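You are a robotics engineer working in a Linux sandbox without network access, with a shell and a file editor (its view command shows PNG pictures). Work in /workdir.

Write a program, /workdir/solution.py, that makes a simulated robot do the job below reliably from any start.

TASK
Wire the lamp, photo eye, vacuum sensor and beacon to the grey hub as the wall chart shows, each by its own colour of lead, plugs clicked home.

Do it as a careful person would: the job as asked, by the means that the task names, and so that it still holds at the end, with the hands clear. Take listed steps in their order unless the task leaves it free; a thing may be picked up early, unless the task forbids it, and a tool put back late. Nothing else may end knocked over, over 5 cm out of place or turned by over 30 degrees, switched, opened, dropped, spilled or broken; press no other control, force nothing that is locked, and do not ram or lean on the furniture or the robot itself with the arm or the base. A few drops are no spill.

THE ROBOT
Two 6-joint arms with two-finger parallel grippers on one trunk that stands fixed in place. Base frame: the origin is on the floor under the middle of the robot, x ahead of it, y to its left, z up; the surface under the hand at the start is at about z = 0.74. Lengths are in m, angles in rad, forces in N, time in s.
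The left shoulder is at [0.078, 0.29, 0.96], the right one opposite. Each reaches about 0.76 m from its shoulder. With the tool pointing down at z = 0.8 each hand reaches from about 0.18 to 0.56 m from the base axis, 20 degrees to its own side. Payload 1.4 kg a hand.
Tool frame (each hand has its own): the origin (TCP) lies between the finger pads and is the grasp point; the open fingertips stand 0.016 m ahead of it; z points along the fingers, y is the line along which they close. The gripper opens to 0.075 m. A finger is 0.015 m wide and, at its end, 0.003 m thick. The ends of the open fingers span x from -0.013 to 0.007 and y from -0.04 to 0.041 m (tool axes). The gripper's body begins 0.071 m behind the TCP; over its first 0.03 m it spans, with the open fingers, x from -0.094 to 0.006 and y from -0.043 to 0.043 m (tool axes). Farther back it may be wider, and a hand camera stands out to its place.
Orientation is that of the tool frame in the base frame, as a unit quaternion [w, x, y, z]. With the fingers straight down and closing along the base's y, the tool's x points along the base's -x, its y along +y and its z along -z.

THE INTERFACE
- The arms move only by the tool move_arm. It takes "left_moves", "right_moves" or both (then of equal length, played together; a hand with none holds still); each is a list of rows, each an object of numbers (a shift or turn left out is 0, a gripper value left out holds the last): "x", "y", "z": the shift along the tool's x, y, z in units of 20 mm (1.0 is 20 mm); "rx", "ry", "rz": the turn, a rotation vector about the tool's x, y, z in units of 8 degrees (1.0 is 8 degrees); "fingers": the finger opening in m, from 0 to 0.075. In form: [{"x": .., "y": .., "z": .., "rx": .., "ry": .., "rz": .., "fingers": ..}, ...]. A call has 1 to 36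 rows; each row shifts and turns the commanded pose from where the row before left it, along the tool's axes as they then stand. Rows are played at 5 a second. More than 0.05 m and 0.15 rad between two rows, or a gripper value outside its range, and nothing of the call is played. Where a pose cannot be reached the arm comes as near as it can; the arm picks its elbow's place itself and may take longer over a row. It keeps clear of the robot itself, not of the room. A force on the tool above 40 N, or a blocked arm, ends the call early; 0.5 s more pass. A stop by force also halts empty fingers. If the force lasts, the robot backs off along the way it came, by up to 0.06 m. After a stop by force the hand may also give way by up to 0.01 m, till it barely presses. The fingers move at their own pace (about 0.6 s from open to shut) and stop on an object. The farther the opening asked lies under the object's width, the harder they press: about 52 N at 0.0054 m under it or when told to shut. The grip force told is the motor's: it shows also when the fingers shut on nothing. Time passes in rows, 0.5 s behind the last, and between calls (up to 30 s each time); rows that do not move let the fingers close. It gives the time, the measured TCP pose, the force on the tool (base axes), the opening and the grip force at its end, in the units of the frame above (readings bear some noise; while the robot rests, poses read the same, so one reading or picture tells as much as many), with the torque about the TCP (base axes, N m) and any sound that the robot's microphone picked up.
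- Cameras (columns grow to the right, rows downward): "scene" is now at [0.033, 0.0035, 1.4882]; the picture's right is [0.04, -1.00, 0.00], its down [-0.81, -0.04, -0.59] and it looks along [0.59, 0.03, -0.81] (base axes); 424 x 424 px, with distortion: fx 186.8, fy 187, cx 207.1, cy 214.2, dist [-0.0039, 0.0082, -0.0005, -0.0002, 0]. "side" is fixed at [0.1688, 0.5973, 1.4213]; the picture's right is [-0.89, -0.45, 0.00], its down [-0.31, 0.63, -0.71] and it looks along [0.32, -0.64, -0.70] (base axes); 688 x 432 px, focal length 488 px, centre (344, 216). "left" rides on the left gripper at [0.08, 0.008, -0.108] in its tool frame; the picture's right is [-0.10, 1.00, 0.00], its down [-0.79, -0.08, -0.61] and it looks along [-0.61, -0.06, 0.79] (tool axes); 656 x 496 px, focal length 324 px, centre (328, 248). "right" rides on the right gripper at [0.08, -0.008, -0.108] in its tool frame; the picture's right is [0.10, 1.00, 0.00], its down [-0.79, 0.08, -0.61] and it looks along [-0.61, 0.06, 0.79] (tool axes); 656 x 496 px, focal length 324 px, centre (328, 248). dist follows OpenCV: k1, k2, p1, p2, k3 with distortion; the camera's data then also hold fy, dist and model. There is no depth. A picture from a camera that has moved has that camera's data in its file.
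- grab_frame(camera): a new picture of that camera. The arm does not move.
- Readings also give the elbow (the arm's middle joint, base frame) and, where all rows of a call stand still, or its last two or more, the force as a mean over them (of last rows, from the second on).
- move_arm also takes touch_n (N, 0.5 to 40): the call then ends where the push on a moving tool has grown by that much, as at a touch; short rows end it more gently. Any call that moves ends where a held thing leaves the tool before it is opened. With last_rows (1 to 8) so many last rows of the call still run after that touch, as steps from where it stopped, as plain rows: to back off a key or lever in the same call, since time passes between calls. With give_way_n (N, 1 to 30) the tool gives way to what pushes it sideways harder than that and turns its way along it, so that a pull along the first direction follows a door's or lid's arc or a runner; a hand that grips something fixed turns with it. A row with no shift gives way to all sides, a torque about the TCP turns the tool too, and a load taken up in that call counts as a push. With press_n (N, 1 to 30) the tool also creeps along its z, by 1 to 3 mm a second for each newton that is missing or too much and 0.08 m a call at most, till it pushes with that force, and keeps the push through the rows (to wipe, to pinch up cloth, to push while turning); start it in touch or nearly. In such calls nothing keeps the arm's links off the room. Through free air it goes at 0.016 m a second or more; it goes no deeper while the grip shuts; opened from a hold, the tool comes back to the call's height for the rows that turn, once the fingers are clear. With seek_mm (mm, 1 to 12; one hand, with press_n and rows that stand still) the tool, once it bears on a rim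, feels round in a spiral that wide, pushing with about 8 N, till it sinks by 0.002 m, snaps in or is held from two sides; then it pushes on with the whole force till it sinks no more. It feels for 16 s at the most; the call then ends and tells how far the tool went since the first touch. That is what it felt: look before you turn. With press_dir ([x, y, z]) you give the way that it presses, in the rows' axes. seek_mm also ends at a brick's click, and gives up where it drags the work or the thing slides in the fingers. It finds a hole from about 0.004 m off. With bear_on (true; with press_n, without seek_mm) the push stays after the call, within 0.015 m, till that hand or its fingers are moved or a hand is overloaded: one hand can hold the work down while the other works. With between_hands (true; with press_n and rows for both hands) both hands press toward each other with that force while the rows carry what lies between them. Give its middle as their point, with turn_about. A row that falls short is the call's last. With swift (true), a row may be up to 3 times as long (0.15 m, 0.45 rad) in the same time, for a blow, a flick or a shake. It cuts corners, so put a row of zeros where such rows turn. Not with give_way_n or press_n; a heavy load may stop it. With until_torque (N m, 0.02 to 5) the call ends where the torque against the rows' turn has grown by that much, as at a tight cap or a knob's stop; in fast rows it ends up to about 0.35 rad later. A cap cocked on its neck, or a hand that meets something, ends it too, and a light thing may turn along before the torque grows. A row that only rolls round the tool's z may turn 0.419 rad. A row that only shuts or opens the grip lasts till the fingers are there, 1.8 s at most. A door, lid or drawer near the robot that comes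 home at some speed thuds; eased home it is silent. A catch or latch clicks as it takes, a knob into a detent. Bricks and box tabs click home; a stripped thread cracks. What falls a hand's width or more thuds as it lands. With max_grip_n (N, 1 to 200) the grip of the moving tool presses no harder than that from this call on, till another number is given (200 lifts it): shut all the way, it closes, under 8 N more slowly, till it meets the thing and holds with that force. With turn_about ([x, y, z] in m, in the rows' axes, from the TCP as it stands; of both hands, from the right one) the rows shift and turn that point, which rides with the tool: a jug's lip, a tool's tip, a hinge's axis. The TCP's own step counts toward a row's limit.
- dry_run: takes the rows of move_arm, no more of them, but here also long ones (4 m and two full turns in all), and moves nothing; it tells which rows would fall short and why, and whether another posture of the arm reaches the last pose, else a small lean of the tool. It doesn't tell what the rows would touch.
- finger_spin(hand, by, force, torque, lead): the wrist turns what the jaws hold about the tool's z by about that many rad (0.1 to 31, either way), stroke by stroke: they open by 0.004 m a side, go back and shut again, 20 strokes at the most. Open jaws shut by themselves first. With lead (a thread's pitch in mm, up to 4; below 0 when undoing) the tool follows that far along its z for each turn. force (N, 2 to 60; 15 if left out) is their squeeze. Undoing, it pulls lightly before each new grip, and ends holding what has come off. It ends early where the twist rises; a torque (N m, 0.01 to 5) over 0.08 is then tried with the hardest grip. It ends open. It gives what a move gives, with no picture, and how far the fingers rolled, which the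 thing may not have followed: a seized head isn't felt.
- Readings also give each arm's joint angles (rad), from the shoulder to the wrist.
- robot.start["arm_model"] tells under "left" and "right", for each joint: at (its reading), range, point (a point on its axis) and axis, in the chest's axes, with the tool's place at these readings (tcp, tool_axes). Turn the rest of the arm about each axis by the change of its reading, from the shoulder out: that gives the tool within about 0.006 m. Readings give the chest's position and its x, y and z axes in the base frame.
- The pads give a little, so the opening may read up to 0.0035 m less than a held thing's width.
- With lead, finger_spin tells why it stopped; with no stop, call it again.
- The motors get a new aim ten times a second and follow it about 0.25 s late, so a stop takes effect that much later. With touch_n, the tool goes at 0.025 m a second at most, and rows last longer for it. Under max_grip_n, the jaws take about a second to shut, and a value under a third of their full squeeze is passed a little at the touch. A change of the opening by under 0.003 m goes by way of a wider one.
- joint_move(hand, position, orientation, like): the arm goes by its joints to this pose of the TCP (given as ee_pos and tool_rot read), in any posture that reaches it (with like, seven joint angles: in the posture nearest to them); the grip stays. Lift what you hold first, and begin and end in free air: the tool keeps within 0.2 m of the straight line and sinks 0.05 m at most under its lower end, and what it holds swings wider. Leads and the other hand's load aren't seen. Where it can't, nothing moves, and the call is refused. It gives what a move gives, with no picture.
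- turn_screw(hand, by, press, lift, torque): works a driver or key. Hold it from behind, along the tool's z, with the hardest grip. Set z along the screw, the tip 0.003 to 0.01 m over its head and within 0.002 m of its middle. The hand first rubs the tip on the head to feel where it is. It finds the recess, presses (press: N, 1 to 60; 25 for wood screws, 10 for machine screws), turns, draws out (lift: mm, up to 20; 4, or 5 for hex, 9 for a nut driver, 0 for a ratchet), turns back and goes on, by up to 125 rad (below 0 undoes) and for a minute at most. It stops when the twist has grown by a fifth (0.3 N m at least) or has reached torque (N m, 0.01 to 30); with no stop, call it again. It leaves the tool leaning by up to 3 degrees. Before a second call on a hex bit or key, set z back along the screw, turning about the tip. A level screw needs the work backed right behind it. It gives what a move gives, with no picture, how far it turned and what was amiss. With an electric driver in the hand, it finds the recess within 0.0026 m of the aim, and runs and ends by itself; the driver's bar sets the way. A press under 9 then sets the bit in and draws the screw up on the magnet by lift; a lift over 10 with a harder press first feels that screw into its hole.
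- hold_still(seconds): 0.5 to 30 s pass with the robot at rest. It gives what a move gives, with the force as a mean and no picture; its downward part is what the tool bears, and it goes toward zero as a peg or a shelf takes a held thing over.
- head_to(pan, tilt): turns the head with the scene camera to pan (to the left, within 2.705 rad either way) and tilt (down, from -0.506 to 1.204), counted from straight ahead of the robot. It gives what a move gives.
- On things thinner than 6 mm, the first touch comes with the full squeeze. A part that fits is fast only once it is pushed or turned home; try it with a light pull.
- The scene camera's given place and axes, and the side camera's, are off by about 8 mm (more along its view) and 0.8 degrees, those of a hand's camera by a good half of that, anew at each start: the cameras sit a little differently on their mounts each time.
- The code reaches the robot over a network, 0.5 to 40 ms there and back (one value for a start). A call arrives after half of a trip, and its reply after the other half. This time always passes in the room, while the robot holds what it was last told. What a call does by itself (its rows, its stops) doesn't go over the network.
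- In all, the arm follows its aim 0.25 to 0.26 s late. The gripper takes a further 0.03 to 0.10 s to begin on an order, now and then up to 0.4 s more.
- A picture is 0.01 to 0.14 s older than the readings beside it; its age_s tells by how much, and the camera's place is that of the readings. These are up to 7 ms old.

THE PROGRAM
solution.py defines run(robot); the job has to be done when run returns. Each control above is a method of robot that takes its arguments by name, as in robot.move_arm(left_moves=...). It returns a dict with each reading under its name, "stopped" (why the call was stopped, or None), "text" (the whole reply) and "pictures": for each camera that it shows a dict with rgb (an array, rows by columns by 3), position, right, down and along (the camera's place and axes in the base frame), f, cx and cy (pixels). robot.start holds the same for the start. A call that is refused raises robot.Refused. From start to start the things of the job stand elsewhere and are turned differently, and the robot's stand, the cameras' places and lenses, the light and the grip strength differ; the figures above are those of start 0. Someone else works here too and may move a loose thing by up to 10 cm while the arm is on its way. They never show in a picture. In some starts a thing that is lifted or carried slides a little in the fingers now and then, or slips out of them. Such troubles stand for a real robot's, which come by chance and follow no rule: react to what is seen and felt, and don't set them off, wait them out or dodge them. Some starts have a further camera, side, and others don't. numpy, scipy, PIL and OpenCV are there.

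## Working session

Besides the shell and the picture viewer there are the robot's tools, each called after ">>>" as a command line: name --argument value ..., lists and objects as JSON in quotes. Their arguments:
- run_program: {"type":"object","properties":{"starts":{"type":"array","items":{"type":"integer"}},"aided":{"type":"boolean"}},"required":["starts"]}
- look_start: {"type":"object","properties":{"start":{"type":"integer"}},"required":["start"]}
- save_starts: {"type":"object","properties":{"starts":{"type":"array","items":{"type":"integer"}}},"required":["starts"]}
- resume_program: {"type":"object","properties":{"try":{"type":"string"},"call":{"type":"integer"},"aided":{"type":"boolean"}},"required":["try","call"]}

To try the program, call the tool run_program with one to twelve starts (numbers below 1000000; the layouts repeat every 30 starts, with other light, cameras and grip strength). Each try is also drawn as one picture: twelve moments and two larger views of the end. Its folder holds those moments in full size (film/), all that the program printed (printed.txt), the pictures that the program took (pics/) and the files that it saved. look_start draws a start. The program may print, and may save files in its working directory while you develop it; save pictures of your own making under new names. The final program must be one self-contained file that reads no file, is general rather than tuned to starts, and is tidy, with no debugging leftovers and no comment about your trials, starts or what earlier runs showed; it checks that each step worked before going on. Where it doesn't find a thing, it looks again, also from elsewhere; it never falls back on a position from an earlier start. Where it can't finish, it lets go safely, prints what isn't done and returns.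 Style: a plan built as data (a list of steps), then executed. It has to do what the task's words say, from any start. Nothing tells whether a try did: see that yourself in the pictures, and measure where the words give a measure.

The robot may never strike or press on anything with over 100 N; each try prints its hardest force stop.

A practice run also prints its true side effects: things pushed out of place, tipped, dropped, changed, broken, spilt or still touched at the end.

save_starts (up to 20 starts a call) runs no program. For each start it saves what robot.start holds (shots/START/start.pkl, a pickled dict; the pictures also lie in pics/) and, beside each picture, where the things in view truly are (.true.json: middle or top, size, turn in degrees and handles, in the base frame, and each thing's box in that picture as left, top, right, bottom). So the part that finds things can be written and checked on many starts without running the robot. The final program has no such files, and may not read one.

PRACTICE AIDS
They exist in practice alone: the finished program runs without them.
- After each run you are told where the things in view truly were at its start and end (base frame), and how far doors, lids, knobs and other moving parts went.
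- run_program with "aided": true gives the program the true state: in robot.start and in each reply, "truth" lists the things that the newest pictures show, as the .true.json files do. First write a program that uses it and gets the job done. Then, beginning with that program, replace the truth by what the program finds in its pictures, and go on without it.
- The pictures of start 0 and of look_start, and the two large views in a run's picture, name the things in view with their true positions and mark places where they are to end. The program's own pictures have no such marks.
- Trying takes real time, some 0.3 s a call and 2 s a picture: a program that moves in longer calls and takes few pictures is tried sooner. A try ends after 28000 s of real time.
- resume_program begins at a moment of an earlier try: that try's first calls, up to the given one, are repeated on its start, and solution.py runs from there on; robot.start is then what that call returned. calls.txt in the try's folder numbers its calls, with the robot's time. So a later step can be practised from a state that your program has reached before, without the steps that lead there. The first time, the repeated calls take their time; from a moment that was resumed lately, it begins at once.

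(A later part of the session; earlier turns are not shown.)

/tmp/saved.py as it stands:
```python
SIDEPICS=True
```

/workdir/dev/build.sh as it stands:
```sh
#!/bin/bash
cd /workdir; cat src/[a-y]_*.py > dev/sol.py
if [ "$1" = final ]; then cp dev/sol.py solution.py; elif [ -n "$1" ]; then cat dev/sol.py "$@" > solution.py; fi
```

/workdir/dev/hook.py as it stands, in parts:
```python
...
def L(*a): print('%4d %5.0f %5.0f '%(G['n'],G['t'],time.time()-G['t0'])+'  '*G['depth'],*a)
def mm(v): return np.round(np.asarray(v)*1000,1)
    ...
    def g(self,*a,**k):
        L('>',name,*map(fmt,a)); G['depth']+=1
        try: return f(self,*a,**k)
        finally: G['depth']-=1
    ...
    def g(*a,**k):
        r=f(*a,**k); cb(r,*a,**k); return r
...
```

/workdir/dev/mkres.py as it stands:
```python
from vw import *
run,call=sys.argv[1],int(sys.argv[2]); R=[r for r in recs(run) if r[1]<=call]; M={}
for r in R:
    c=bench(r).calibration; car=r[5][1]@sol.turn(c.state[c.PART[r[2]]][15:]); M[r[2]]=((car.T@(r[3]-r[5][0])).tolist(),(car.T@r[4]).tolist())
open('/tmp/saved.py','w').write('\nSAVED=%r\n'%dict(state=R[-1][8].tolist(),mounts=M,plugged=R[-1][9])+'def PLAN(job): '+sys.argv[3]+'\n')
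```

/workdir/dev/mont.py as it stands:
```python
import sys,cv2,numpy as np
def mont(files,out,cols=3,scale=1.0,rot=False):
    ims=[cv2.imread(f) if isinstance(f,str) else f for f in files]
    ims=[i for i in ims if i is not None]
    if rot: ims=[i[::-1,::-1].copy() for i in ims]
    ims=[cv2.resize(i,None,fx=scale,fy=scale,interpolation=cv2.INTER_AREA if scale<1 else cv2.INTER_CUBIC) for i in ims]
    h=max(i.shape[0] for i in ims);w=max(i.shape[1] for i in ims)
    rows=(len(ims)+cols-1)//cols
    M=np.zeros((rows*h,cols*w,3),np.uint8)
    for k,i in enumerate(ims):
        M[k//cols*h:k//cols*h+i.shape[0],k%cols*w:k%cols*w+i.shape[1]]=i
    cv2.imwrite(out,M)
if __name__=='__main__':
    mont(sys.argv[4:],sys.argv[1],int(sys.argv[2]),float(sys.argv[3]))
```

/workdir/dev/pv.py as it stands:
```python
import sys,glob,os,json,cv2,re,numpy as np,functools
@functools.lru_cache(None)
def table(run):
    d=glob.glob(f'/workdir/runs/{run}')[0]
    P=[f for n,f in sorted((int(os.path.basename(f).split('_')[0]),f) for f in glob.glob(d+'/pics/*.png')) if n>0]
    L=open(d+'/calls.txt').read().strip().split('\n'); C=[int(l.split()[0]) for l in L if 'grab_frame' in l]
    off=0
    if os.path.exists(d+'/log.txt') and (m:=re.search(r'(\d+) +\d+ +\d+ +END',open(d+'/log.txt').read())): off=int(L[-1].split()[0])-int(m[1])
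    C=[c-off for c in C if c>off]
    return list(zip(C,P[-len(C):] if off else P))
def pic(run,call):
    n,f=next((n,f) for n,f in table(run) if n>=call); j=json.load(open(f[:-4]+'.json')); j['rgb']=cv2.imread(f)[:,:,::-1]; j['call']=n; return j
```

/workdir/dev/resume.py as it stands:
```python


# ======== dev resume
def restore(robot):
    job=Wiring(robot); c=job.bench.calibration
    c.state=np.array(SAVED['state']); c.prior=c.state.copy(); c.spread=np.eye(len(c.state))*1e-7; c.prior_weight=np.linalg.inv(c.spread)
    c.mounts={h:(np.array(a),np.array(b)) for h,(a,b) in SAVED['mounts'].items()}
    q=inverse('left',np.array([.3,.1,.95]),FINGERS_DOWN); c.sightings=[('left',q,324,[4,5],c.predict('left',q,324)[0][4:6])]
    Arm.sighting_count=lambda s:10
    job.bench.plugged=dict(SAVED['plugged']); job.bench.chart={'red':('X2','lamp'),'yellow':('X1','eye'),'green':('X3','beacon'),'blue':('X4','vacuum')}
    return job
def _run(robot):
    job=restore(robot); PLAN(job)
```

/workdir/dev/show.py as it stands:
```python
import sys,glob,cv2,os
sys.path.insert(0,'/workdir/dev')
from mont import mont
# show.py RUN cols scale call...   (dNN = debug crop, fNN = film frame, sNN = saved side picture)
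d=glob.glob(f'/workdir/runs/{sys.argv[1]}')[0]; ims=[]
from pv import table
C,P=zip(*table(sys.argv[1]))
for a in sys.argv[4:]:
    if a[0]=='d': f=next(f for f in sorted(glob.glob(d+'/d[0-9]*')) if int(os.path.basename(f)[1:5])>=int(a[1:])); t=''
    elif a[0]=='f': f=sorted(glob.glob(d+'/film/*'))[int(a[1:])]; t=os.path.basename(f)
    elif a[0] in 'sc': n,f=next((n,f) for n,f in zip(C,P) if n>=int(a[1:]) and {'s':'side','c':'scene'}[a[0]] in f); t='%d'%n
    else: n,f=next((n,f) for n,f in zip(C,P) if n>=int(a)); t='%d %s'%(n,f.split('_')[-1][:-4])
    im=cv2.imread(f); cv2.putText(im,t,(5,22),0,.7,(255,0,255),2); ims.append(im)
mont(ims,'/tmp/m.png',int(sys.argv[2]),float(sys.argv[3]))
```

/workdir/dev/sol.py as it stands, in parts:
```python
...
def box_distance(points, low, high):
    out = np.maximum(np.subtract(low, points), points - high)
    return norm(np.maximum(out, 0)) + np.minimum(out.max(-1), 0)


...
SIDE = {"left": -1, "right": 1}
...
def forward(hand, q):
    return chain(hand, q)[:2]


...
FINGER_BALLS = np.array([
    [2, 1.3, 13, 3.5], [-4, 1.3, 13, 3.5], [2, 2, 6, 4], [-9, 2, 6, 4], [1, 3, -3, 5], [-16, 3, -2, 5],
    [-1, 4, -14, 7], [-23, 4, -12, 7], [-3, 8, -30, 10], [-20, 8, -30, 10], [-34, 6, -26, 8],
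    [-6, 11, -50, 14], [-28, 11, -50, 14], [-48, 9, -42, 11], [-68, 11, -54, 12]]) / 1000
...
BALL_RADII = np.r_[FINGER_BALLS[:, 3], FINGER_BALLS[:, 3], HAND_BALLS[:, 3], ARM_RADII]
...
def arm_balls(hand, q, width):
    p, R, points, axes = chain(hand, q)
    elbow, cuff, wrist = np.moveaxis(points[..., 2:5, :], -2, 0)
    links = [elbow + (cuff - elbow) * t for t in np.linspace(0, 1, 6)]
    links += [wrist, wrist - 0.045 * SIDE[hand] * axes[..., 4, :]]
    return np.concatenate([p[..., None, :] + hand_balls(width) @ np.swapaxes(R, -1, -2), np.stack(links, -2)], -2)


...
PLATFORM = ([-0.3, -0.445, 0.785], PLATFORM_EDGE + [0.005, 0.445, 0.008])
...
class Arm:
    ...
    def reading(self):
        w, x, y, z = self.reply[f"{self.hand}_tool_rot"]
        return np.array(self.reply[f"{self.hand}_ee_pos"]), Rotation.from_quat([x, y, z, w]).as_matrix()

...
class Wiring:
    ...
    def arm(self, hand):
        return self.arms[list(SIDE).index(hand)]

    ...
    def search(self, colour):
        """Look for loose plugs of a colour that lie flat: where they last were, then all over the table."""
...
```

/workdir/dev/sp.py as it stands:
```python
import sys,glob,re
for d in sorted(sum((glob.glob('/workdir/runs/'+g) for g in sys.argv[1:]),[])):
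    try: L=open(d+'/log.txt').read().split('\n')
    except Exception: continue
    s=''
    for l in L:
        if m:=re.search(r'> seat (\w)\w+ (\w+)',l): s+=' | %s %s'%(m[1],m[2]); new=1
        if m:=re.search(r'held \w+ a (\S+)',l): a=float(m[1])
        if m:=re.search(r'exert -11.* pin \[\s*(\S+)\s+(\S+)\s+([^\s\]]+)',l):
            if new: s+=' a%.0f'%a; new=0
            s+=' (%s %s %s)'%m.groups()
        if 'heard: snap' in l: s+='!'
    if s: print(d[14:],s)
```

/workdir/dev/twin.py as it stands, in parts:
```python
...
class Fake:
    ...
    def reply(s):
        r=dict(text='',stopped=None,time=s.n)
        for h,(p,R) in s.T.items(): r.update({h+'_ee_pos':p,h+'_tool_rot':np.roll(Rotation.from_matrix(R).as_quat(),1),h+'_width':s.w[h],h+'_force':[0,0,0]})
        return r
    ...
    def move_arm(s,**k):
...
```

View /tmp/m.png

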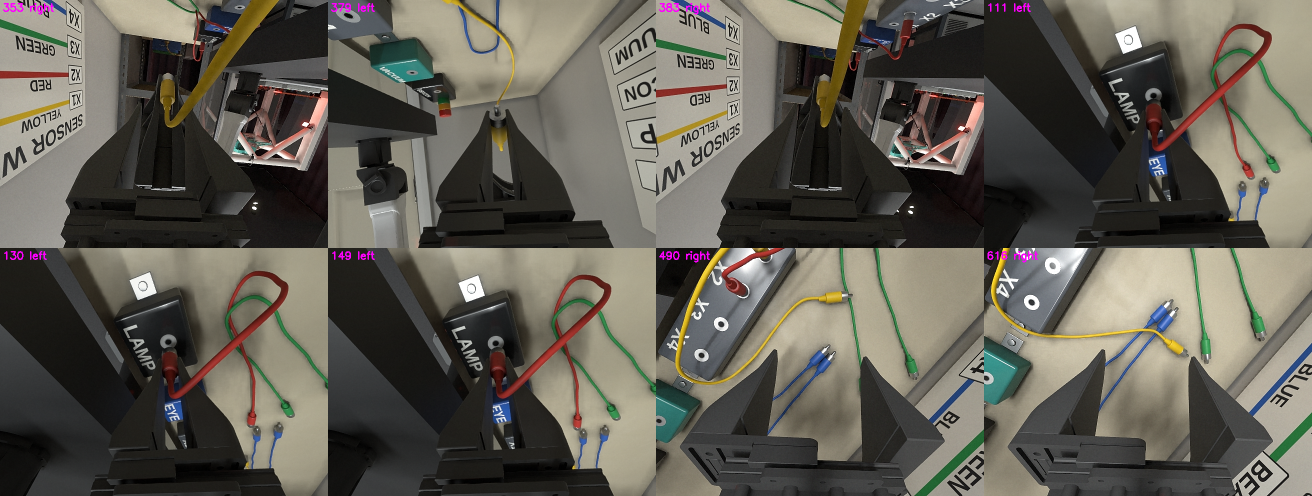

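```bash
cd /workdir; sed -n '/^def ring_spots/,/^def fit_mount/p' src/b_vision.py | head -90; grep -n "^def \|^class " src/b_vision.py
```

```text
def ring_spots(view):
    """Pixels where a bright disc has a dark hole in its middle."""
    spots = []
    for level in range(60, 230, 12):
        bright = (view.shade["white"] > level).astype(np.uint8)
        contours, tree = cv2.findContours(bright, cv2.RETR_CCOMP, cv2.CHAIN_APPROX_NONE)
        for index, hole in enumerate(contours):
            parent = tree[0, index, 3]
            if parent < 0 or len(hole) < 8 or not 20 < len(contours[parent]) < 250:
                continue
            middle, size, _ = cv2.fitEllipse(contours[parent])
            area = cv2.contourArea(contours[parent])
            if (abs(area - np.pi * size[0] * size[1] / 4) < 0.04 * area
                    and norm(hole[:, 0].mean(0) - middle) < 0.08 * max(size)
                    and 0.06 * area < cv2.contourArea(hole) < 0.4 * area
                    and all(norm(spot - middle) > 4 for spot in spots)):
                spots.append(np.array(middle))
    return np.reshape(spots, (-1, 2))


def find_ring(view, guess, span):
    """The middle of a socket's white ring within `span` of the guess, or None."""
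    if view.shows(guess + RING_RADIUS * CIRCLE).mean() < 0.5 or unit(view.place - guess)[2] < 0.35:
        return None
    white = view.shade["white"]
    steps = np.arange(-span, span + 1e-4, 0.001)
    tries = guess + np.transpose(grid(steps, steps, [0]))
    inner, outer = (sample(white, view.project(tries[:, None] + (RING_RADIUS + d) * CIRCLE)) for d in (-0.001, 0.001))
    start = centre = tries[np.tanh(5 * (inner - outer) / (inner + outer + 10)).mean(1).argmax()]

    def misfit(x):
        return np.r_[4 * dot(view.project(x + RING_RADIUS * CIRCLE) - edges, normals)[good], (x - start) / 0.006]

    for reach in (3, 2):
        pixels, normals = view.normals(centre + RING_RADIUS * CIRCLE, np.cross(UP, CIRCLE))
        edges, strength = find_edges(white, pixels, normals, reach)
        good = (strength > max(2, 0.3 * np.median(strength))) & (sample(view.free, edges, 0) > 0)
        centre = refine(misfit, centre, 3)
    if (abs(misfit(centre)[:-3]) < 2).sum() < 0.55 * len(CIRCLE) or norm(centre - start) > 0.07 * norm(view.place - start):
        return None
    return view.on_level(view.project(centre), guess[2])


def plug_outline(view, centre, axis):
    """Pixels on the outline of the coloured part of plugs, with their outward normals."""
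    along, share, rim = PLUG_SAMPLES
    centre, axis = centre[..., None, :], axis[..., None, :]
    ahead = dot(view.place - centre, axis)
    toward = view.place - centre - axis * ahead[..., None]
    limb = np.arccos(BODY_RADIUS / np.maximum(norm(toward), BODY_RADIUS))
    angle = np.where((rim < 0) & (ahead < -BODY_HALF), np.pi + share * (np.pi - limb), share * limb)[..., None]
    radial = np.cos(angle) * unit(toward) + np.sin(angle) * np.cross(axis, unit(toward))
    points = centre + along[:, None] * axis + np.interp(along, *PLUG_PROFILE)[:, None] * radial
    pixels, normals = view.normals(points, np.where(rim[:, None] == 0, axis, np.cross(axis, radial)))
    outward = view.project(points + 1e-4 * np.where(rim[:, None] == 0, radial, rim[:, None] * axis)) - pixels
    return pixels, normals * np.sign(dot(normals, outward))[..., None]


def plug_covers(view, centre, axis, pixels):
    depths = norm(centre - view.place) + np.linspace(-0.035, 0.035, 71)
    points = view.place - centre + view.ray(pixels)[:, None] * depths[:, None]
    along = points @ axis
    return (dot(points, points) - along ** 2 < np.interp(along, *PLUG_PROFILE, left=0, right=0) ** 2).any(1)


def plug_scores(view, colour, centres, axes, slack):
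    """How much of each outline has the lead's colour just inside it and not just outside."""
    pixels, normals = plug_outline(view, centres, axes)
    step = normals * slack * view.scale(centres)[..., None, None]
    inside, outside = sample(view.mask[colour], pixels - step), sample(view.mask[colour], pixels + step)
    return np.where(sample(view.free, pixels - step, 0) > 0, inside - outside, 0.4).mean(-1)


def fit_plug(view, start, prior, frame, place_spread, axis_spread):
    """Fit the outline, from `start`, with the spreads of `prior` given along the frame's axes.

    Gives the plug and the share of its visible outline that fits.
    """
    spread = np.r_[place_spread, axis_spread]

    def pose(x):
        return prior.centre + frame @ x[:3], unit(prior.axis + frame @ x[3:])

    def misfit(x):
        return np.r_[dot(plug_outline(view, *pose(x))[0] - edges, normals)[good] * 4 / reach, x / spread]

    x = np.r_[(start.centre - prior.centre) @ frame, (start.axis - prior.axis) @ frame]
    for reach in (5, 3, 2):
        pixels, normals = plug_outline(view, *pose(x))
        edges, strength = find_edges(view.shade[prior.colour], pixels, normals, reach)
21:class Plug:
33:def nominal_mount(hand):
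39:def picture_axes(picture):
43:class View:
103:def sample(image, pixels, order=1):
108:def find_edges(image, pixels, normals, reach):
119:def refine(misfit, x, rounds):
129:def finger_edges(width):
139:def fit_mount(hand, shots):
166:def ring_spots(view):
186:def find_ring(view, guess, span):
209:def plug_outline(view, centre, axis):
224:def plug_covers(view, centre, axis, pixels):
231:def plug_scores(view, colour, centres, axes, slack):
239:def fit_plug(view, start, prior, frame, place_spread, axis_spread):
262:def track_plug(view, expected, reach, swing, place_spread, axis_spread):
275:def stands_at(view, colour, socket):
280:def thick_places(view, colour):
289:def find_lying(view, colour, seeds):
307:def find_cable(view, colour):
323:def lettering(ink):
333:def likeness(ink, word):
340:def chart_labels(view, middle, colour):
357:def read_words(labels, words):
```

```bash
cd /workdir; awk '$1>=105 && $1<=235' runs/032_start59/settle.txt; cd dev; cat vw.py; python3 show.py 032_start59 5 0.6 d109 d111 d130 d149 d205 d207 d347 d349 d353 d363 d367 d383
```

```text
109 1 2.0 15.0 0.6 -0.8
111 5 0.7 6.5 0.7 0.2
116 3 31.0 7.8 4.2 -4.6
127 2 2.0 6.0 0.5 -3.3
130 6 0.7 7.2 0.5 0.1
136 3 31.0 7.9 3.7 -3.2
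147 1 2.0 6.6 1.3 -3.5
149 3 0.7 8.8 0.1 -0.1
152 3 31.0 8.1 3.1 -2.6
177 1 2.0 11.4 1.5 4.3
178 3 1.3 19.4 1.0 1.2
181 1 11.0 3.9 1.4 -1.9
193 2 3.0 12.3 0.3 1.4
195 2 1.1 15.4 0.5 1.1
205 1 2.0 15.2 0.7 -1.9
207 2 0.7 5.7 0.4 -0.6
209 2 31.0 8.6 0.1 -1.7
221 2 2.0 8.4 0.9 -0.2
224 3 0.7 5.1 0.8 -0.6
227 3 31.0 8.7 1.3 -3.5
import sys,pickle,numpy as np
sys.path.insert(0,'/workdir/dev')
from pv import pic
import sol
def recs(run,kind='view'):
    f=open(f'/workdir/runs/{run}/views.pkl','rb'); out=[]
    while True:
        try: r=pickle.load(f)
        except Exception: return out
        if r[0]==kind: out.append(r)
def view(run,r):
    v=sol.View(pic(run,r[1]),r[3],r[4]); v.hide_hand(*r[5],r[6]); return v
def bench(r):
    b=sol.Bench(); b.calibration.state=r[8]; b.calibration.sightings=[1]; b.plugged=r[9]; return b
```

View /tmp/m.png

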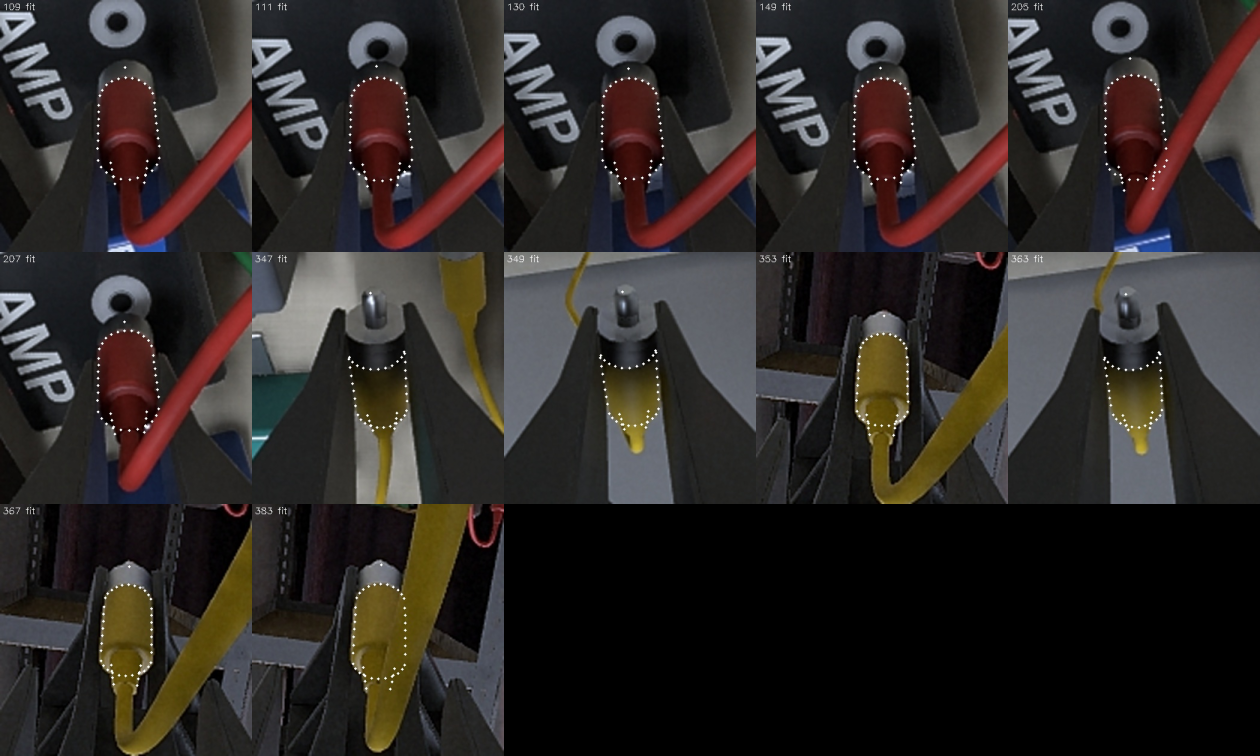

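```bash
cd /workdir; awk '($1>=106 && $1<=126) || ($1>=203 && $1<=213)' runs/032_start59/wrench.txt | cut -d' ' -f1,3,4,6-18; grep -n "JOINT_LOW\|JOINT_HIGH" src/a_core.py | head -3; sed -n '/^HAND_BALLS\|^def arm_balls/,/^def gaps_between/p' src/a_core.py | head -60; sed -n 1,20p src/b_vision.py
```

```text
106 0.147 -0.393 2.374 1.197 1.548 -1.665 0.1449 -0.3945 2.3769 1.2085 1.5543 -1.6788 1.3 0.0 -0.2
107 0.148 -0.319 2.569 0.93 1.548 -1.669 0.1449 -0.3077 2.5736 0.9244 1.5543 -1.6788 0.4 -0.3 1.4
108 0.147 -0.264 2.62 0.826 1.548 -1.67 0.1449 -0.2559 2.6298 0.8161 1.5543 -1.6788 0.1 0.0 0.8
110 0.141 -0.215 2.653 0.756 1.553 -1.684 0.136 -0.2078 2.6584 0.7484 1.5603 -1.6894 -0.1 -0.1 1.7
112 0.136 -0.204 2.665 0.728 1.548 -1.688 0.1278 -0.1934 2.6687 0.7217 1.5448 -1.6961 0.8 -0.1 2.0
113 0.131 -0.202 2.667 0.724 1.543 -1.691 0.1232 -0.1881 2.6683 0.7183 1.5369 -1.6999 0.3 -1.7 0.3
114 0.129 -0.194 2.665 0.724 1.541 -1.691 0.1201 -0.1851 2.6575 0.7192 1.532 -1.7041 -1.3 -0.8 -1.3
115 0.124 -0.192 2.665 0.723 1.532 -1.705 0.1197 -0.1844 2.6563 0.7157 1.5288 -1.7066 0.3 -0.6 -0.8
116 0.124 -0.192 2.665 0.716 1.534 -1.696 0.1263 -0.1846 2.657 0.7109 1.5361 -1.695 -1.6 -0.2 -0.6
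117 0.126 -0.178 2.669 0.686 1.534 -1.698 0.131 -0.1614 2.6819 0.6695 1.5378 -1.6927 -1.5 0.1 6.5
118 0.129 -0.176 2.67 0.684 1.538 -1.693 0.133 -0.1569 2.696 0.658 1.5393 -1.6899 -0.7 -1.0 10.7
119 0.131 -0.178 2.672 0.681 1.539 -1.693 0.132 -0.1525 2.7083 0.6495 1.538 -1.6912 -1.2 -1.8 13.6
120 0.131 -0.185 2.676 0.681 1.538 -1.691 0.1319 -0.1583 2.7011 0.6797 1.5183 -1.6939 0.43 -0.46 8.94
121 0.136 -0.183 2.681 0.675 1.539 -1.688 0.1342 -0.149 2.7302 0.6769 1.4998 -1.691 -0.5 -0.87 17.83
122 0.14 -0.19 2.681 0.675 1.546 -1.684 0.139 -0.1853 2.6819 0.6756 1.5393 -1.686 -0.91 -0.14 1.92
123 0.127 -0.183 2.683 0.674 1.539 -1.698 0.132 -0.1442 2.7126 0.6369 1.538 -1.6912 -3.0 -1.1 17.0
124 0.127 -0.188 2.681 0.677 1.538 -1.696 0.1277 -0.1616 2.7098 0.6732 1.5173 -1.7007 -0.86 -1.52 11.51
125 0.131 -0.192 2.684 0.674 1.536 -1.695 0.1302 -0.1501 2.7319 0.6749 1.5 -1.6945 0.61 -0.34 16.11
126 0.134 -0.194 2.683 0.674 1.545 -1.689 0.1327 -0.1914 2.6843 0.6738 1.5367 -1.6939 -1.16 -0.75 2.06
203 0.131 -0.319 2.557 0.937 1.543 -1.689 0.1432 -0.3011 2.5703 0.9212 1.5515 -1.6792 0.0 -0.4 0.8
204 0.129 -0.267 2.616 0.827 1.543 -1.691 0.1432 -0.2486 2.6258 0.8127 1.5515 -1.6792 0.0 -1.2 0.5
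206 0.131 -0.236 2.656 0.756 1.543 -1.691 0.146 -0.2147 2.6631 0.745 1.5497 -1.6707 0.7 0.4 1.1
208 0.136 -0.208 2.665 0.73 1.56 -1.681 0.1624 -0.1932 2.6697 0.7214 1.564 -1.6534 -0.5 -0.5 0.6
209 0.148 -0.208 2.665 0.728 1.56 -1.672 0.1773 -0.1912 2.6685 0.7211 1.5651 -1.6426 0.2 0.9 0.6
210 0.161 -0.176 2.674 0.695 1.569 -1.663 0.1815 -0.1621 2.6869 0.6753 1.567 -1.641 1.0 -0.1 3.4
211 0.161 -0.176 2.677 0.689 1.569 -1.663 0.1734 -0.1611 2.6929 0.6639 1.5583 -1.6504 0.0 -0.6 4.7
212 0.154 -0.175 2.679 0.688 1.564 -1.677 0.1616 -0.155 2.705 0.6829 1.5437 -1.666 0.71 -1.38 6.0
213 0.148 -0.173 2.695 0.668 1.559 -1.693 0.1554 -0.1393 2.7299 0.6781 1.521 -1.6793 1.09 -1.86 8.51
85:JOINT_LOW = np.array([-2.583, -1.536, 0.30, -1.536, 0.035, -2.059])
86:JOINT_HIGH = np.array([3.019, 2.059, 3.054, 1.536, 3.107, 2.059])
150:    return np.minimum(q - JOINT_LOW, JOINT_HIGH - q).min(-1)
HAND_BALLS = np.array(
    [[x, y, -86, 21] for x in (-78, -44, -10) for y in (-28, 0, 28)]
    + [[-44, 0, -125, 36], [15, 0, -128, 14], [40, 0, -128, 14], [62, 0, -128, 14], [88, 0, -118, 28]]) / 1000
ARM_RADII = [0.06, 0.05, 0.045, 0.045, 0.045, 0.045, 0.04, 0.04]
BALL_RADII = np.r_[FINGER_BALLS[:, 3], FINGER_BALLS[:, 3], HAND_BALLS[:, 3], ARM_RADII]


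def hand_balls(width):
    finger = FINGER_BALLS[:, :3] + [0, width / 2, 0]
    return np.vstack([finger, finger * [1, -1, 1], HAND_BALLS[:, :3]])


def arm_balls(hand, q, width):
    p, R, points, axes = chain(hand, q)
    elbow, cuff, wrist = np.moveaxis(points[..., 2:5, :], -2, 0)
    links = [elbow + (cuff - elbow) * t for t in np.linspace(0, 1, 6)]
    links += [wrist, wrist - 0.045 * SIDE[hand] * axes[..., 4, :]]
    return np.concatenate([p[..., None, :] + hand_balls(width) @ np.swapaxes(R, -1, -2), np.stack(links, -2)], -2)


def gaps_between(mine, theirs):


# ---------------------------------------------------------------- pictures

# Hue, its tolerance and the least saturation of each lead, on OpenCV's scales.
HUES = {"red": (2, 8, 115), "yellow": (24, 6, 145), "green": (66, 14, 75), "blue": (110, 8, 105)}
FINGER_OUTLINE = np.array([[7.9, 20.8, -49.6], [6.2, 7.1, -12.3], [5.6, 2.55, 16.25], [4.7, 0.1, 15.75],
                           [-5.5, 0.1, 15.9], [-17.8, 0.05, 1.8], [-43.7, 1.7, -27.4]]) / 1000
FINGER_ROOT = np.array([[6, 1, -12], [8, 24, -70], [8, 3, -70], [-80, 2, -50], [-80, 20, -70]]) / 1000
PLUG_PROFILE = np.array([[-0.035, 0.002], [-0.0231, 0.002], [-0.023, 0.0028], [-BODY_HALF - 1e-4, 0.0044],
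                         [-BODY_HALF, BODY_RADIUS], [BODY_HALF, BODY_RADIUS]]).T
# Outline samples: place along the plug, share of the way round to its limb, and rim (front 1, rear -1, none 0).
PLUG_SAMPLES = np.array(
    [(s, side, 0) for side in (1, -1) for s in np.r_[np.linspace(-0.009, 0.009, 7), np.linspace(-0.021, -0.014, 4)]]
    + [(rim * BODY_HALF, share, rim) for rim in (1, -1) for share in np.linspace(-0.85, 0.85, 11)]).T
CIRCLE = heading(np.arange(36) * np.pi / 18)
LYING_SPREADS = ([0.005, 0.005, 0.002], [0.3, 0.3, 0.03])


@dataclass
```

```bash
cd /workdir; grep -l "seek_mm\|press_n\|joint_move\|dry_run" -r src_v* dev/*.py runs/*/calls.txt | head -20; grep -h "press_n\|joint_move\|dry_run" runs/*/calls.txt | cut -c1-250 | head -8; cd dev; python3 sp.py '0[13][0178]*' | cut -c1-900
```

```text
runs/003_start0/calls.txt
runs/014_start0/calls.txt
runs/015_start1/calls.txt
runs/016_start0/calls.txt
24 18.4 s dry_run
14 12.6 s dry_run
15 12.6 s dry_run
16 12.7 s dry_run
17 12.7 s dry_run
18 12.8 s dry_run
14 12.1 s dry_run
15 12.1 s dry_run
011_start0  | l lamp a16 (-1.3 -0.2 4.4)! | r X2 a14 (0.2 -1.1 3.2)! | l eye a21 (2.4 0.1 6.2) (-0.6 0.2 0.)! | r X1 | r X1 | r X1 | r X1 | r X1 | r X1 | r X1 | r X1 | r X1 | r X1 | r X1 | r X1 | r X1 | r X1 | r X1 | r X1 | r X1 | r X1 | r X1 | r vacuum | r vacuum | r vacuum | r vacuum | r vacuum | r vacuum | r vacuum a15 (-1.4 0.5 2.1)! | l X4 a-0 (0.7 1.3 2.6)! | r beacon a15 (1.9 -0. 7.1) | l X3 a16 (2.3 -0.5 5.1) (4.4 -1.8 5.) (0.2 0.5 -0.3)!
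017_start34  | l X3 a-9 (2.5 -2.9 11.6) (1.6 -3. 11.4) (-0.7 -0.1 5.6)! | r beacon a-1 (-1. 1. 7.)! | l X2 a-10 (0.3 0.4 4.1)! | l lamp a-8 (-0.1 -0.5 3.2)! | r X1 a-2 (1.5 -1. 5.2)! | l eye a1 (0.2 0.2 3.1)! | r X4 a-0 (0.1 -0. 3.9)! | r vacuum a0 (-1.4 0. 7.1)!
018_start47  | l X2 a-15 (1. -0. 4.8)! | l lamp a-0 (-3.2 -1. 7.3) (-2.9 -0.4 7.) (-0. -1.7 3.2)! | l X3 a-16 (1.4 -0.7 4.5)! | r beacon a-16 (-0.1 0.6 5.5)! | l X1 a-29 (1. 0.1 2.3)! | l eye a-30 (-0.4 0.8 5.5) (-2.1 3.2 5.8) (2.7 -0.6 2.7)! | l X4 a-28 (0.4 0.9 3.)! | r vacuum a-16 (-0.1 0.9 4.2)!
018_start58  | l X2 a-9 (1.1 1.6 2.1)! | l lamp a-1 (1.9 0.2 3.2)! | l X1 a-1 (0.4 0.6 1.2)! | l eye a1 (0.9 0.8 3.3)! | l X4 | r X4 a0 (1.6 -0.5 6.)! | r vacuum a-0 (-1.4 -0.1 3.7)! | r X3 a-1 (-0.8 -0.3 3.2)! | r beacon a-1 (-1.1 0.4 3.2)!
030_start61  | l X2 a-9 (-1.1 0. 3.2)! | l lamp a-15 (-0.5 -0.6 4.7)! | l X1 a-8 (-2.5 0.8 1.3)! | l eye a-16 (-0.6 -1.4 4.1)! | r X4 a-17 (0.3 0.7 7.9)! | r vacuum a-9 (-0.3 1.3 4.5)! | r beacon a-8 (-0.9 0.7 3.8)! | r X3 a-9 (-1.3 4.9 8.2) (-1.9 5.7 8.2) (-0.2 1.4 6.) (-0. 1.4 5.) | r X3 a-9 (0.6 -0.5 5.2)! (-1.6 -4.8 0.8) (-2.9 0.1 0.9) (-1.9 0.2 -1.) (-1.5 -1.5 2.3) (-0.9 0.9 1.9) (-2. -2.5 -1.5) (-0.1 -3. -1.9) (-0.4 0.6 -2.2)
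030_start70  | r X2 a30 (0.2 -2.9 2.5)! | l lamp a30 (-2.1 -0. 1.8)! | l X1 a-0 (-2.4 0.9 4.7)! | l eye a-0 (0.1 0.1 -0.1)! | r X4 a-15 (1.5 -1.5 3.)! | l vacuum a-53 (-3.3 -1.1 1.2)! | r beacon a-1 (0.9 -1.2 4.2)! | r X3 | r X3 | r X3 a-27 (0.6 -0.9 4.)!
031_start61  | l lamp a-8 (-1.3 0.5 2.5)! | l X2 a-9 (0.1 -0.5 1.8)! | l eye a-15 (3.3 0.3 6.) (2.3 -1. 5.9) | l eye a-37 (-0.6 -0.8 4.3) (-1.9 -1. 4.2) (1.6 -0.7 4.5) (-5.8 -1.5 3.9) | l eye | l eye a-32 (1.7 -0.3 5.1) (-3.8 -3.2 4.8) (1.7 0.1 4.3) (1.6 4. 1.2) | r eye a31 (-1.7 -1.1 7.1) (-2.2 0.3 7.5) (-1.6 -1.3 6.7) (-1.8 -0.5 7.2) | r eye a-56 (-0.1 -0.2 0.1) | r eye a-56 (0. -0.2 -0.3) | r eye a-56 (-0.5 -0.4 -0.1) | l eye a-14 (-1.3 0.8 0.8)! | l X1 a-2 (-1.4 0.8 2.2)! | r vacuum a-16 (-4.2 1.4 4.9)! | r X4 a-16 (-1.4 0.8 3.2)! | r beacon a-27 (-3.1 2. 3.4)! | r X3 a-15 (-1.9 0.1 5.7)!
```

```bash
cd /workdir; grep -h -i -m3 "fall short\|would\|reach" runs/014_start0/log.txt runs/014_start0/printed.txt runs/003_start0/printed.txt runs/016_start0/printed.txt 2>/dev/null | cut -c1-500; cd dev; python3 mkres.py 032_start59 213 "exp(job)"; cat >> /tmp/saved.py <<'EOF'
def exp(job):
    a=job.arm('left'); rb=a.robot.r; c=np.array([0,0,0.])
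    def show(tag,r):
        a.reply=r if 'left_ee_pos' in r else a.reply
        L(tag,[l for l in r['text'].split('\n') if not l.startswith(('left_','right_','left joints','right joints','chest','head'))],'keys',[k for k in r if not k.startswith(('left_','right_'))])
        L('   at',mm(a.reading()[0]),'z',a.reading()[1][:,2],'F',a.force,'q',np.array(a.reply['left_joint angles']))
    show('start',rb.start)
    show('dry',rb.dry_run(left_moves=[dict(z=0.1)]*6))
    show('dry0',rb.dry_run(left_moves=[dict(z=0.)]))
    show('press20',rb.move_arm(left_moves=[dict(z=0)]*8,press_n=20))
    show('still',rb.hold_still(seconds=0.5))
    show('dry',rb.dry_run(left_moves=[dict(z=0.1)]*30))
    show('open',rb.move_arm(left_moves=[dict(fingers=0.03,z=-.5),dict(z=-.5),dict(z=0),dict(z=0)]+[dict(z=-1)]*5))
    p,R=forward('left',np.array([0,0.3,1.7,1.1,1.55,0])); x,y,z,w=Rotation.from_matrix(R).as_quat()
    try:
        L('want',mm(p),R[:,2]); t=time.time()
        show('joint',rb.joint_move(hand='left',position=p.tolist(),orientation=[w,x,y,z])); L('took',time.time()-t)
        show('zero',rb.move_arm(left_moves=[dict(z=0)]*3))
        for k in 'xyz':
            for s in (1,-1): show('wig',rb.move_arm(left_moves=[{k:s},{k:s},{k:-s},{k:-s},{k:0}]))
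        show('joint',rb.joint_move(hand='left',position=p.tolist(),orientation=[w,x,y,z]))
    except rb.Refused as e: L('refused',e)
EOF
./build.sh dev/hook.py dev/resume.py /tmp/saved.py; sed -n '212,215p' ../runs/032_start59/calls.txt
```

```text
['time: 1.5', 'right_ee_pos: [0.4367, -0.1466, 0.9684]', 'right_tool_rot: [0.007, 0.0, 1.0, 0.007]', 'right_force: [-5.7, -2.1, -2.1]', 'right_wrist_torque: [-0.03, 0.0, -0.07]', 'right_width: 0.0749', 'right_grip_force: 0.1', 'right_joint angles: [0.347, 0.735, 0.0, 0.864, 1.525, 1.562, 0.347]', 'right_elbow: [0.2449, -0.233, 1.156]', 'right hand out of reach, approached as far as the arm can: row 4 (row 4: joint 4 at its end (1 is at the shoulder); short by 0.021 m and 0.0 rad)', "right joints
5 dry 0.8160676956176758 every row is in reach
{'stopped': None, 'text': 'every row is in reach', 'every row is in reach': '', 'truth': [{'name': 'yellow lead', 'centre': [0.437, -0.152, 0.742], 'corners': [[0.432, -0.04, 0.747], [0.391, -0.05, 0.747], [0.439, -0.245, 0.742], [0.473, -0.24, 0.742]], 'top_z': 0.747}, {'name': 'yellow plug', 'centre': [0.427, -0.017, 0.747], 'size': [0.014, 0.014, 0.052], 'yaw': -3.0, 'tilt': 90, 'foot_top_z': [0.74, 0.755]}, {'name': 'yellow plug', 'centre': [0.386, -0.027, 0.747], 'size': [0.014, 0.014, 0.05
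right hand would fall short: row 19, 20, 21, 22, 23, 24, 25, 26, 27, 28, 29, 30 (row 19: the arm would meet the robot's body; short by 0.005 m and 0.0 rad; no clear posture reaches the last pose from here)
None ['time: 6.6', 'right_ee_pos: [0.1722, -0.1458, 0.846]', 'right_force: [2.3, -0.2, -0.5]', "right hand out of reach, approached as far as the arm can: row 19 (row 19: the arm would meet the robot's body; short by 0.005 m and 0.0 rad)"]
None ['time: 8.5', 'right_ee_pos: [0.1721, -0.1458, 0.846]', 'right_force: [0.6, 0.1, 0.5]', "right hand out of reach, approached as far as the arm can: row 1 (row 1: the arm would meet the robot's body; short by 0.007 m and 0.0 rad)"]
212 320.8 s move_arm
213 322.2 s move_arm
214 322.9 s move_arm
215 324.7 s move_arm
```

>>> resume_program --try "032_start59" --call 213

```text
start 59: the program ran to its end; ended at 339 s after 15 calls; force stops 0; side effects: none; picture: runs/033_start59/film.png
truly, at the start (base frame, m): yellow lead middle [0.289, -0.219, 0.742]; yellow plug middle [0.306, -0.09, 0.747], turned -7.0 degrees; yellow plug middle [0.276, -0.085, 0.747], turned -27.0 degrees; red lead middle [0.323, 0.248, 0.743]; red plug middle [0.321, 0.113, 0.747], turned 170.0 degrees; red plug middle [0.281, 0.12, 0.747], turned 165.0 degrees; green lead middle [0.378, 0.25, 0.743]; green plug middle [0.422, 0.123, 0.747], turned 12.0 degrees; green plug middle [0.38, 0.115, 0.747], turned 13.0 degrees; blue lead middle [0.349, -0.101, 0.742]; blue plug middle [0.373, 0.032, 0.747], turned -22.0 degrees; blue plug middle [0.331, 0.033, 0.747], turned -161.0 degrees
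truly, at the end (base frame, m): yellow lead middle [0.289, -0.219, 0.742]; yellow plug middle [0.306, -0.09, 0.747], turned -7.0 degrees; yellow plug middle [0.276, -0.085, 0.747], turned -27.0 degrees; red lead middle [0.284, 0.302, 0.78]; red plug middle [0.224, 0.32, 0.797], turned -96.0 degrees; red plug middle [0.283, 0.167, 0.747], turned -66.0 degrees; green lead middle [0.332, 0.251, 0.743]; green plug middle [0.44, 0.164, 0.747], turned 42.0 degrees; green plug middle [0.377, 0.122, 0.747], turned 31.0 degrees; blue lead middle [0.349, -0.101, 0.742]; blue plug middle [0.373, 0.032, 0.747], turned -22.0 degrees; blue plug middle [0.331, 0.033, 0.747], turned -140.0 degrees
```

```bash
cd /workdir; cut -c18-520 runs/033*/log.txt | head -60
```

```text
 start ['time: 322.2'] keys ['stopped', 'text', 'time', "left joints allow a turn about the tool's z of", 'chest position', 'chest axes', 'head pan, tilt', 'pictures', 'arm_model']
    at [223.8 317.5 814.7] z [-0.0479 -0.0064 -0.9988] F [ 0.8  -1.03  9.  ] q [ 0.148 -0.173  0.     2.695  0.668  1.559 -1.693]
 dry ['every row is in reach'] keys ['stopped', 'text', 'every row is in reach', 'pictures']
    at [223.8 317.5 814.7] z [-0.0479 -0.0064 -0.9988] F [ 0.8  -1.03  9.  ] q [ 0.148 -0.173  0.     2.695  0.668  1.559 -1.693]
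 dry0 ['every row is in reach'] keys ['stopped', 'text', 'every row is in reach', 'pictures']
    at [223.8 317.5 814.7] z [-0.0479 -0.0064 -0.9988] F [ 0.8  -1.03  9.  ] q [ 0.148 -0.173  0.     2.695  0.668  1.559 -1.693]
 press20 ['time: 323.0', "left hand out of reach, approached as far as the arm can: row 1 (row 1: the arm would meet the robot's body; short by 0.0 m and 0.0 rad)", 'heard: snap'] keys ['stopped', 'text', 'time', 'left hand out of reach, approached as far as the arm can', "left joints allow a turn about the tool's z of", 'chest position', 'chest axes', 'head pan, tilt', 'heard', 'pictures']
    at [223.9 317.9 813.3] z [-0.0464 -0.0052 -0.9989] F [ 1.2 -2.7  8.8] q [ 0.147 -0.171  0.     2.7    0.658  1.559 -1.693]
 still ['time: 324.0'] keys ['stopped', 'text', 'time', 'chest position', 'chest axes', 'head pan, tilt', 'pictures']
    at [223.9 317.9 813.3] z [-0.0464 -0.0052 -0.9989] F [ 0.95 -1.9   8.3 ] q [ 0.147 -0.171  0.     2.7    0.658  1.559 -1.693]
 dry ['every row is in reach'] keys ['stopped', 'text', 'every row is in reach', 'pictures']
    at [223.9 317.9 813.3] z [-0.0464 -0.0052 -0.9989] F [ 0.95 -1.9   8.3 ] q [ 0.147 -0.171  0.     2.7    0.658  1.559 -1.693]
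 open ['time: 326.4'] keys ['stopped', 'text', 'time', "left joints allow a turn about the tool's z of", 'chest position', 'chest axes', 'head pan, tilt', 'pictures']
    at [214.5 319.5 920. ] z [-0.1359 -0.0166 -0.9906] F [-1.  -0.1 -1.2] q [ 0.122 -0.351  0.     2.353  1.274  1.538 -1.709]
 want [371.5 296.5 922.9] [ 0.0414 -0.0208 -0.9989]
 joint ['time: 327.8'] keys ['stopped', 'text', 'time', 'chest position', 'chest axes', 'head pan, tilt', 'pictures']
    at [366.9 294.8 924. ] z [ 0.0298 -0.0242 -0.9993] F [-3.3 -0.1 -1.1] q [ 0.005  0.288  0.     1.71   1.11   1.546 -0.009]
 took 0.6582908630371094
 zero ['time: 328.9'] keys ['stopped', 'text', 'time', "left joints allow a turn about the tool's z of", 'chest position', 'chest axes', 'head pan, tilt', 'pictures']
    at [367.1 294.9 924.1] z [ 0.0318 -0.0242 -0.9992] F [-2.55 -0.14 -0.78] q [ 0.005  0.288  0.     1.71   1.11   1.546 -0.009]
 wig ['time: 330.4'] keys ['stopped', 'text', 'time', "left joints allow a turn about the tool's z of", 'chest position', 'chest axes', 'head pan, tilt', 'pictures']
    at [368.5 296.1 924.4] z [ 0.0439 -0.0242 -0.9987] F [-1.9  0.  -1.1] q [ 0.002  0.284  0.     1.714  1.1    1.546 -0.005]
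 wig ['time: 332.0'] keys ['stopped', 'text', 'time', "left joints allow a turn about the tool's z of", 'chest position', 'chest axes', 'head pan, tilt', 'pictures']
    at [374.1 295.8 921.8] z [ 0.0299 -0.0241 -0.9993] F [ 2.2 -0.4  0.8] q [ 0.002  0.321  0.     1.679  1.112  1.546 -0.005]
 wig ['time: 333.5'] keys ['stopped', 'text', 'time', "left joints allow a turn about the tool's z of", 'chest position', 'chest axes', 'head pan, tilt', 'pictures']
    at [373.3 296.1 920.9] z [ 0.0279 -0.0241 -0.9993] F [1.1 0.7 0.6] q [ 0.     0.319  0.     1.684  1.11   1.546 -0.005]
 wig ['time: 335.1'] keys ['stopped', 'text', 'time', "left joints allow a turn about the tool's z of", 'chest position', 'chest axes', 'head pan, tilt', 'pictures']
    at [371.8 292.5 921.9] z [ 0.032  -0.022  -0.9992] F [ 1.6 -0.7  0.4] q [0.01  0.311 0.    1.691 1.108 1.548 0.012]
 wig ['time: 336.6'] keys ['stopped', 'text', 'time', "left joints allow a turn about the tool's z of", 'chest position', 'chest axes', 'head pan, tilt', 'pictures']
    at [367.9 292.3 915.9] z [ 0.02   -0.022  -0.9996] F [ 0.1 -1.  -0.9] q [0.01  0.312 0.    1.716 1.094 1.548 0.012]
 wig ['time: 338.2'] keys ['stopped', 'text', 'time', "left joints allow a turn about the tool's z of", 'chest position', 'chest axes', 'head pan, tilt', 'pictures']
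    at [373.9 293.8 929.4] z [ 0.054  -0.0219 -0.9983] F [ 0.6 -0.1  1.1] q [0.007 0.291 0.    1.682 1.114 1.548 0.009]
 joint ['time: 338.9'] keys ['stopped', 'text', 'time', 'chest position', 'chest axes', 'head pan, tilt', 'pictures']
    at [372.4 294.4 928. ] z [ 0.048  -0.022  -0.9986] F [ 0.5 -0.8  1.6] q [0.005 0.291 0.    1.689 1.11  1.548 0.005]
 END [('red', 'X2'), ('red', 'lamp'), ('yellow', 'X1'), ('yellow', 'eye'), ('green', 'X3'), ('green', 'beacon'), ('blue', 'X4'), ('blue', 'vacuum')] {}
 cal [ 2.5 -0.6  0.7 -2.6  1.2  1.9] [ 0.05 -0.08  0.81  0.55 -0.53] [ 0.  -0.1 -0.7] [ 0.05 -0.19 -0.01] hub [0.2228 0.0117 0.7715] [1]
 cal [-2.  -0.4  0.5  2.4  1.4 -1.3] [ 0.04  0.02  0.66 -0.02  0.16] [ 0.5 -0.2  0.8] [-0.18 -0.06 -0.01] hub [0.2228 0.0117 0.7715] [1]
 [[  11.7    7.2    2.9    1.    -1.    -2.9   -7.3  -11.5]
 75.1   25.   -25.   -75.1 -190.2 -307.6]
  0.1    0.    -0.    -0.1    3.6   -1.9]]
```

```bash
cd /workdir/dev; cat > bl.py <<'EOF'
from sol import *
import glob,re
np.set_printoptions(precision=3,suppress=True,linewidth=200)
for d in sorted(glob.glob('../runs/0[1-9]*')):
    try: W=np.loadtxt(d+'/wrench.txt',ndmin=2)
    except Exception: continue
    if not W.size or W.shape[1]!=22: continue
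    oor={int(l.split()[0]):l for l in open(d+'/log.txt') if "robot's body" in l and 'TEXT' in l}
    out=[]
    for i,w in enumerate(W):
        h=[k for k in SIDE if SIDE[k]==w[1]][0]; q=w[9:15]; B=arm_balls(h,q,w[-1]); g=box_distance(B,*PLATFORM)-BALL_RADII
        if int(w[0]) in oor or g.min()<0.006:
            m=re.search(r'row (\d+):.*short by ([\d.]+)',oor.get(int(w[0]),''))
            out.append('%d%s:%.0f/b%d%s'%(w[0],h[0],1000*g.min(),g.argmin()-2*len(FINGER_BALLS),' OOR r%s %.0f'%(m[1],1000*float(m[2])) if m else ''))
    if out: print(d[8:],' | '.join(out[:60]))
EOF
python3 bl.py; sed -n '/^FINGER_BALLS/,/^HAND_BALLS/p' ../src/a_core.py; grep -n "^PAD\|^SEATED\|^BODY_\|PIN_END =" ../src/a_core.py
```

```text
011_start0 294l:0/b13
013_start1 302r:-6/b13 | 316r:4/b13 | 317r:-9/b13 | 330r:4/b13 | 331r:-9/b13 | 347r:6/b13 | 348r:-10/b13 | 362r:4/b13 | 363r:-9/b13 | 374r:3/b13 | 375r:-9/b13 | 637r:-13/b13 | 638r:-40/b13 | 2335r:-15/b13
024_start47 18l:5/b-9
025_start47 18l:3/b-26 | 86l:3/b-13
026_start47 18l:1/b-15 OOR r2 7 | 37l:1/b-24 | 71l:2/b-15 OOR r4 4 | 124l:-1/b-15 | 158l:1/b-9 OOR r2 6
027_start47 45l:11/b-15 OOR r4 5 | 90l:9/b-15 OOR r4 3
028_start47 18l:3/b-24
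029_start47 10l:2/b2 | 20l:2/b-3 | 21l:2/b-1 | 24l:3/b0 | 25l:-5/b0 | 41r:-0/b2
030_start61 445r:1/b8 | 449r:-2/b8 | 460r:2/b8 | 461r:-1/b8 | 465r:-0/b8 | 466r:-3/b8 | 705r:-1/b8 | 706r:-5/b8 | 719r:5/b8 | 731r:1/b-4 | 732r:-8/b-4 OOR r1 7 | 744r:3/b6 | 745r:-8/b6 OOR r2 6 | 759l:3/b-4 OOR r2 4 | 771l:-1/b6 | 772l:-8/b6 OOR r2 3 | 785l:10/b-4 OOR r3 4 | 796l:0/b6 | 797l:-4/b6
031_start61 328r:-6/b-16 OOR r5 5 | 329r:-16/b2 OOR r1 7 | 332r:-8/b-16 OOR r4 5 | 333r:-17/b2 OOR r1 7 | 345r:-5/b-16 OOR r5 5 | 346r:-17/b2 OOR r1 7 | 349r:-7/b-16 OOR r5 7 | 350r:-18/b2 OOR r1 7 | 572l:5/b6
032_start59 121l:2/b-1 | 125l:2/b-1 | 141l:2/b-1 | 145l:1/b-1 | 157l:1/b-1 | 161l:1/b-1 | 213l:-0/b-1 | 214l:-11/b-1 OOR r1 7 | 217l:6/b-1 | 218l:-6/b-1 OOR r2 5 | 219l:-15/b-1 OOR r1 6 | 232l:-4/b-1 OOR r3 6 | 233l:-13/b-1 OOR r1 7 | 309r:-0/b8 | 310r:-17/b8 OOR r1 4 | 312r:6/b13 OOR r34 4 | 325r:-2/b8 | 439r:-1/b-16 OOR r3 5 | 440r:-22/b2 OOR r1 7 | 442r:8/b-16 OOR r25 5 | 457r:-0/b-16 OOR r5 6 | 458r:-24/b2 OOR r1 6 | 459r:-29/b2 OOR r1 7 | 462r:-3/b5 OOR r4 4 | 464r:5/b-17 | 814r:-6/b2
FINGER_BALLS = np.array([
    [2, 1.3, 13, 3.5], [-4, 1.3, 13, 3.5], [2, 2, 6, 4], [-9, 2, 6, 4], [1, 3, -3, 5], [-16, 3, -2, 5],
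    [-1, 4, -14, 7], [-23, 4, -12, 7], [-3, 8, -30, 10], [-20, 8, -30, 10], [-34, 6, -26, 8],
    [-6, 11, -50, 14], [-28, 11, -50, 14], [-48, 9, -42, 11], [-68, 11, -54, 12]]) / 1000
HAND_BALLS = np.array(
21:BODY_RADIUS, BODY_HALF, PIN_END, PIN_LENGTH = 0.0069, 0.0112, 0.0288, 0.008
22:SEATED, PLUG_TOP = PIN_END - PIN_LENGTH, 0.048 * UP
90:PAD = np.array([-0.0005, 0.0, 0.0105])/workdir/dev/bl.py:5: UserWarning: loadtxt: input contained no data: "../runs/033_start59/wrench.txt"
  try: W=np.loadtxt(d+'/wrench.txt',ndmin=2)
```

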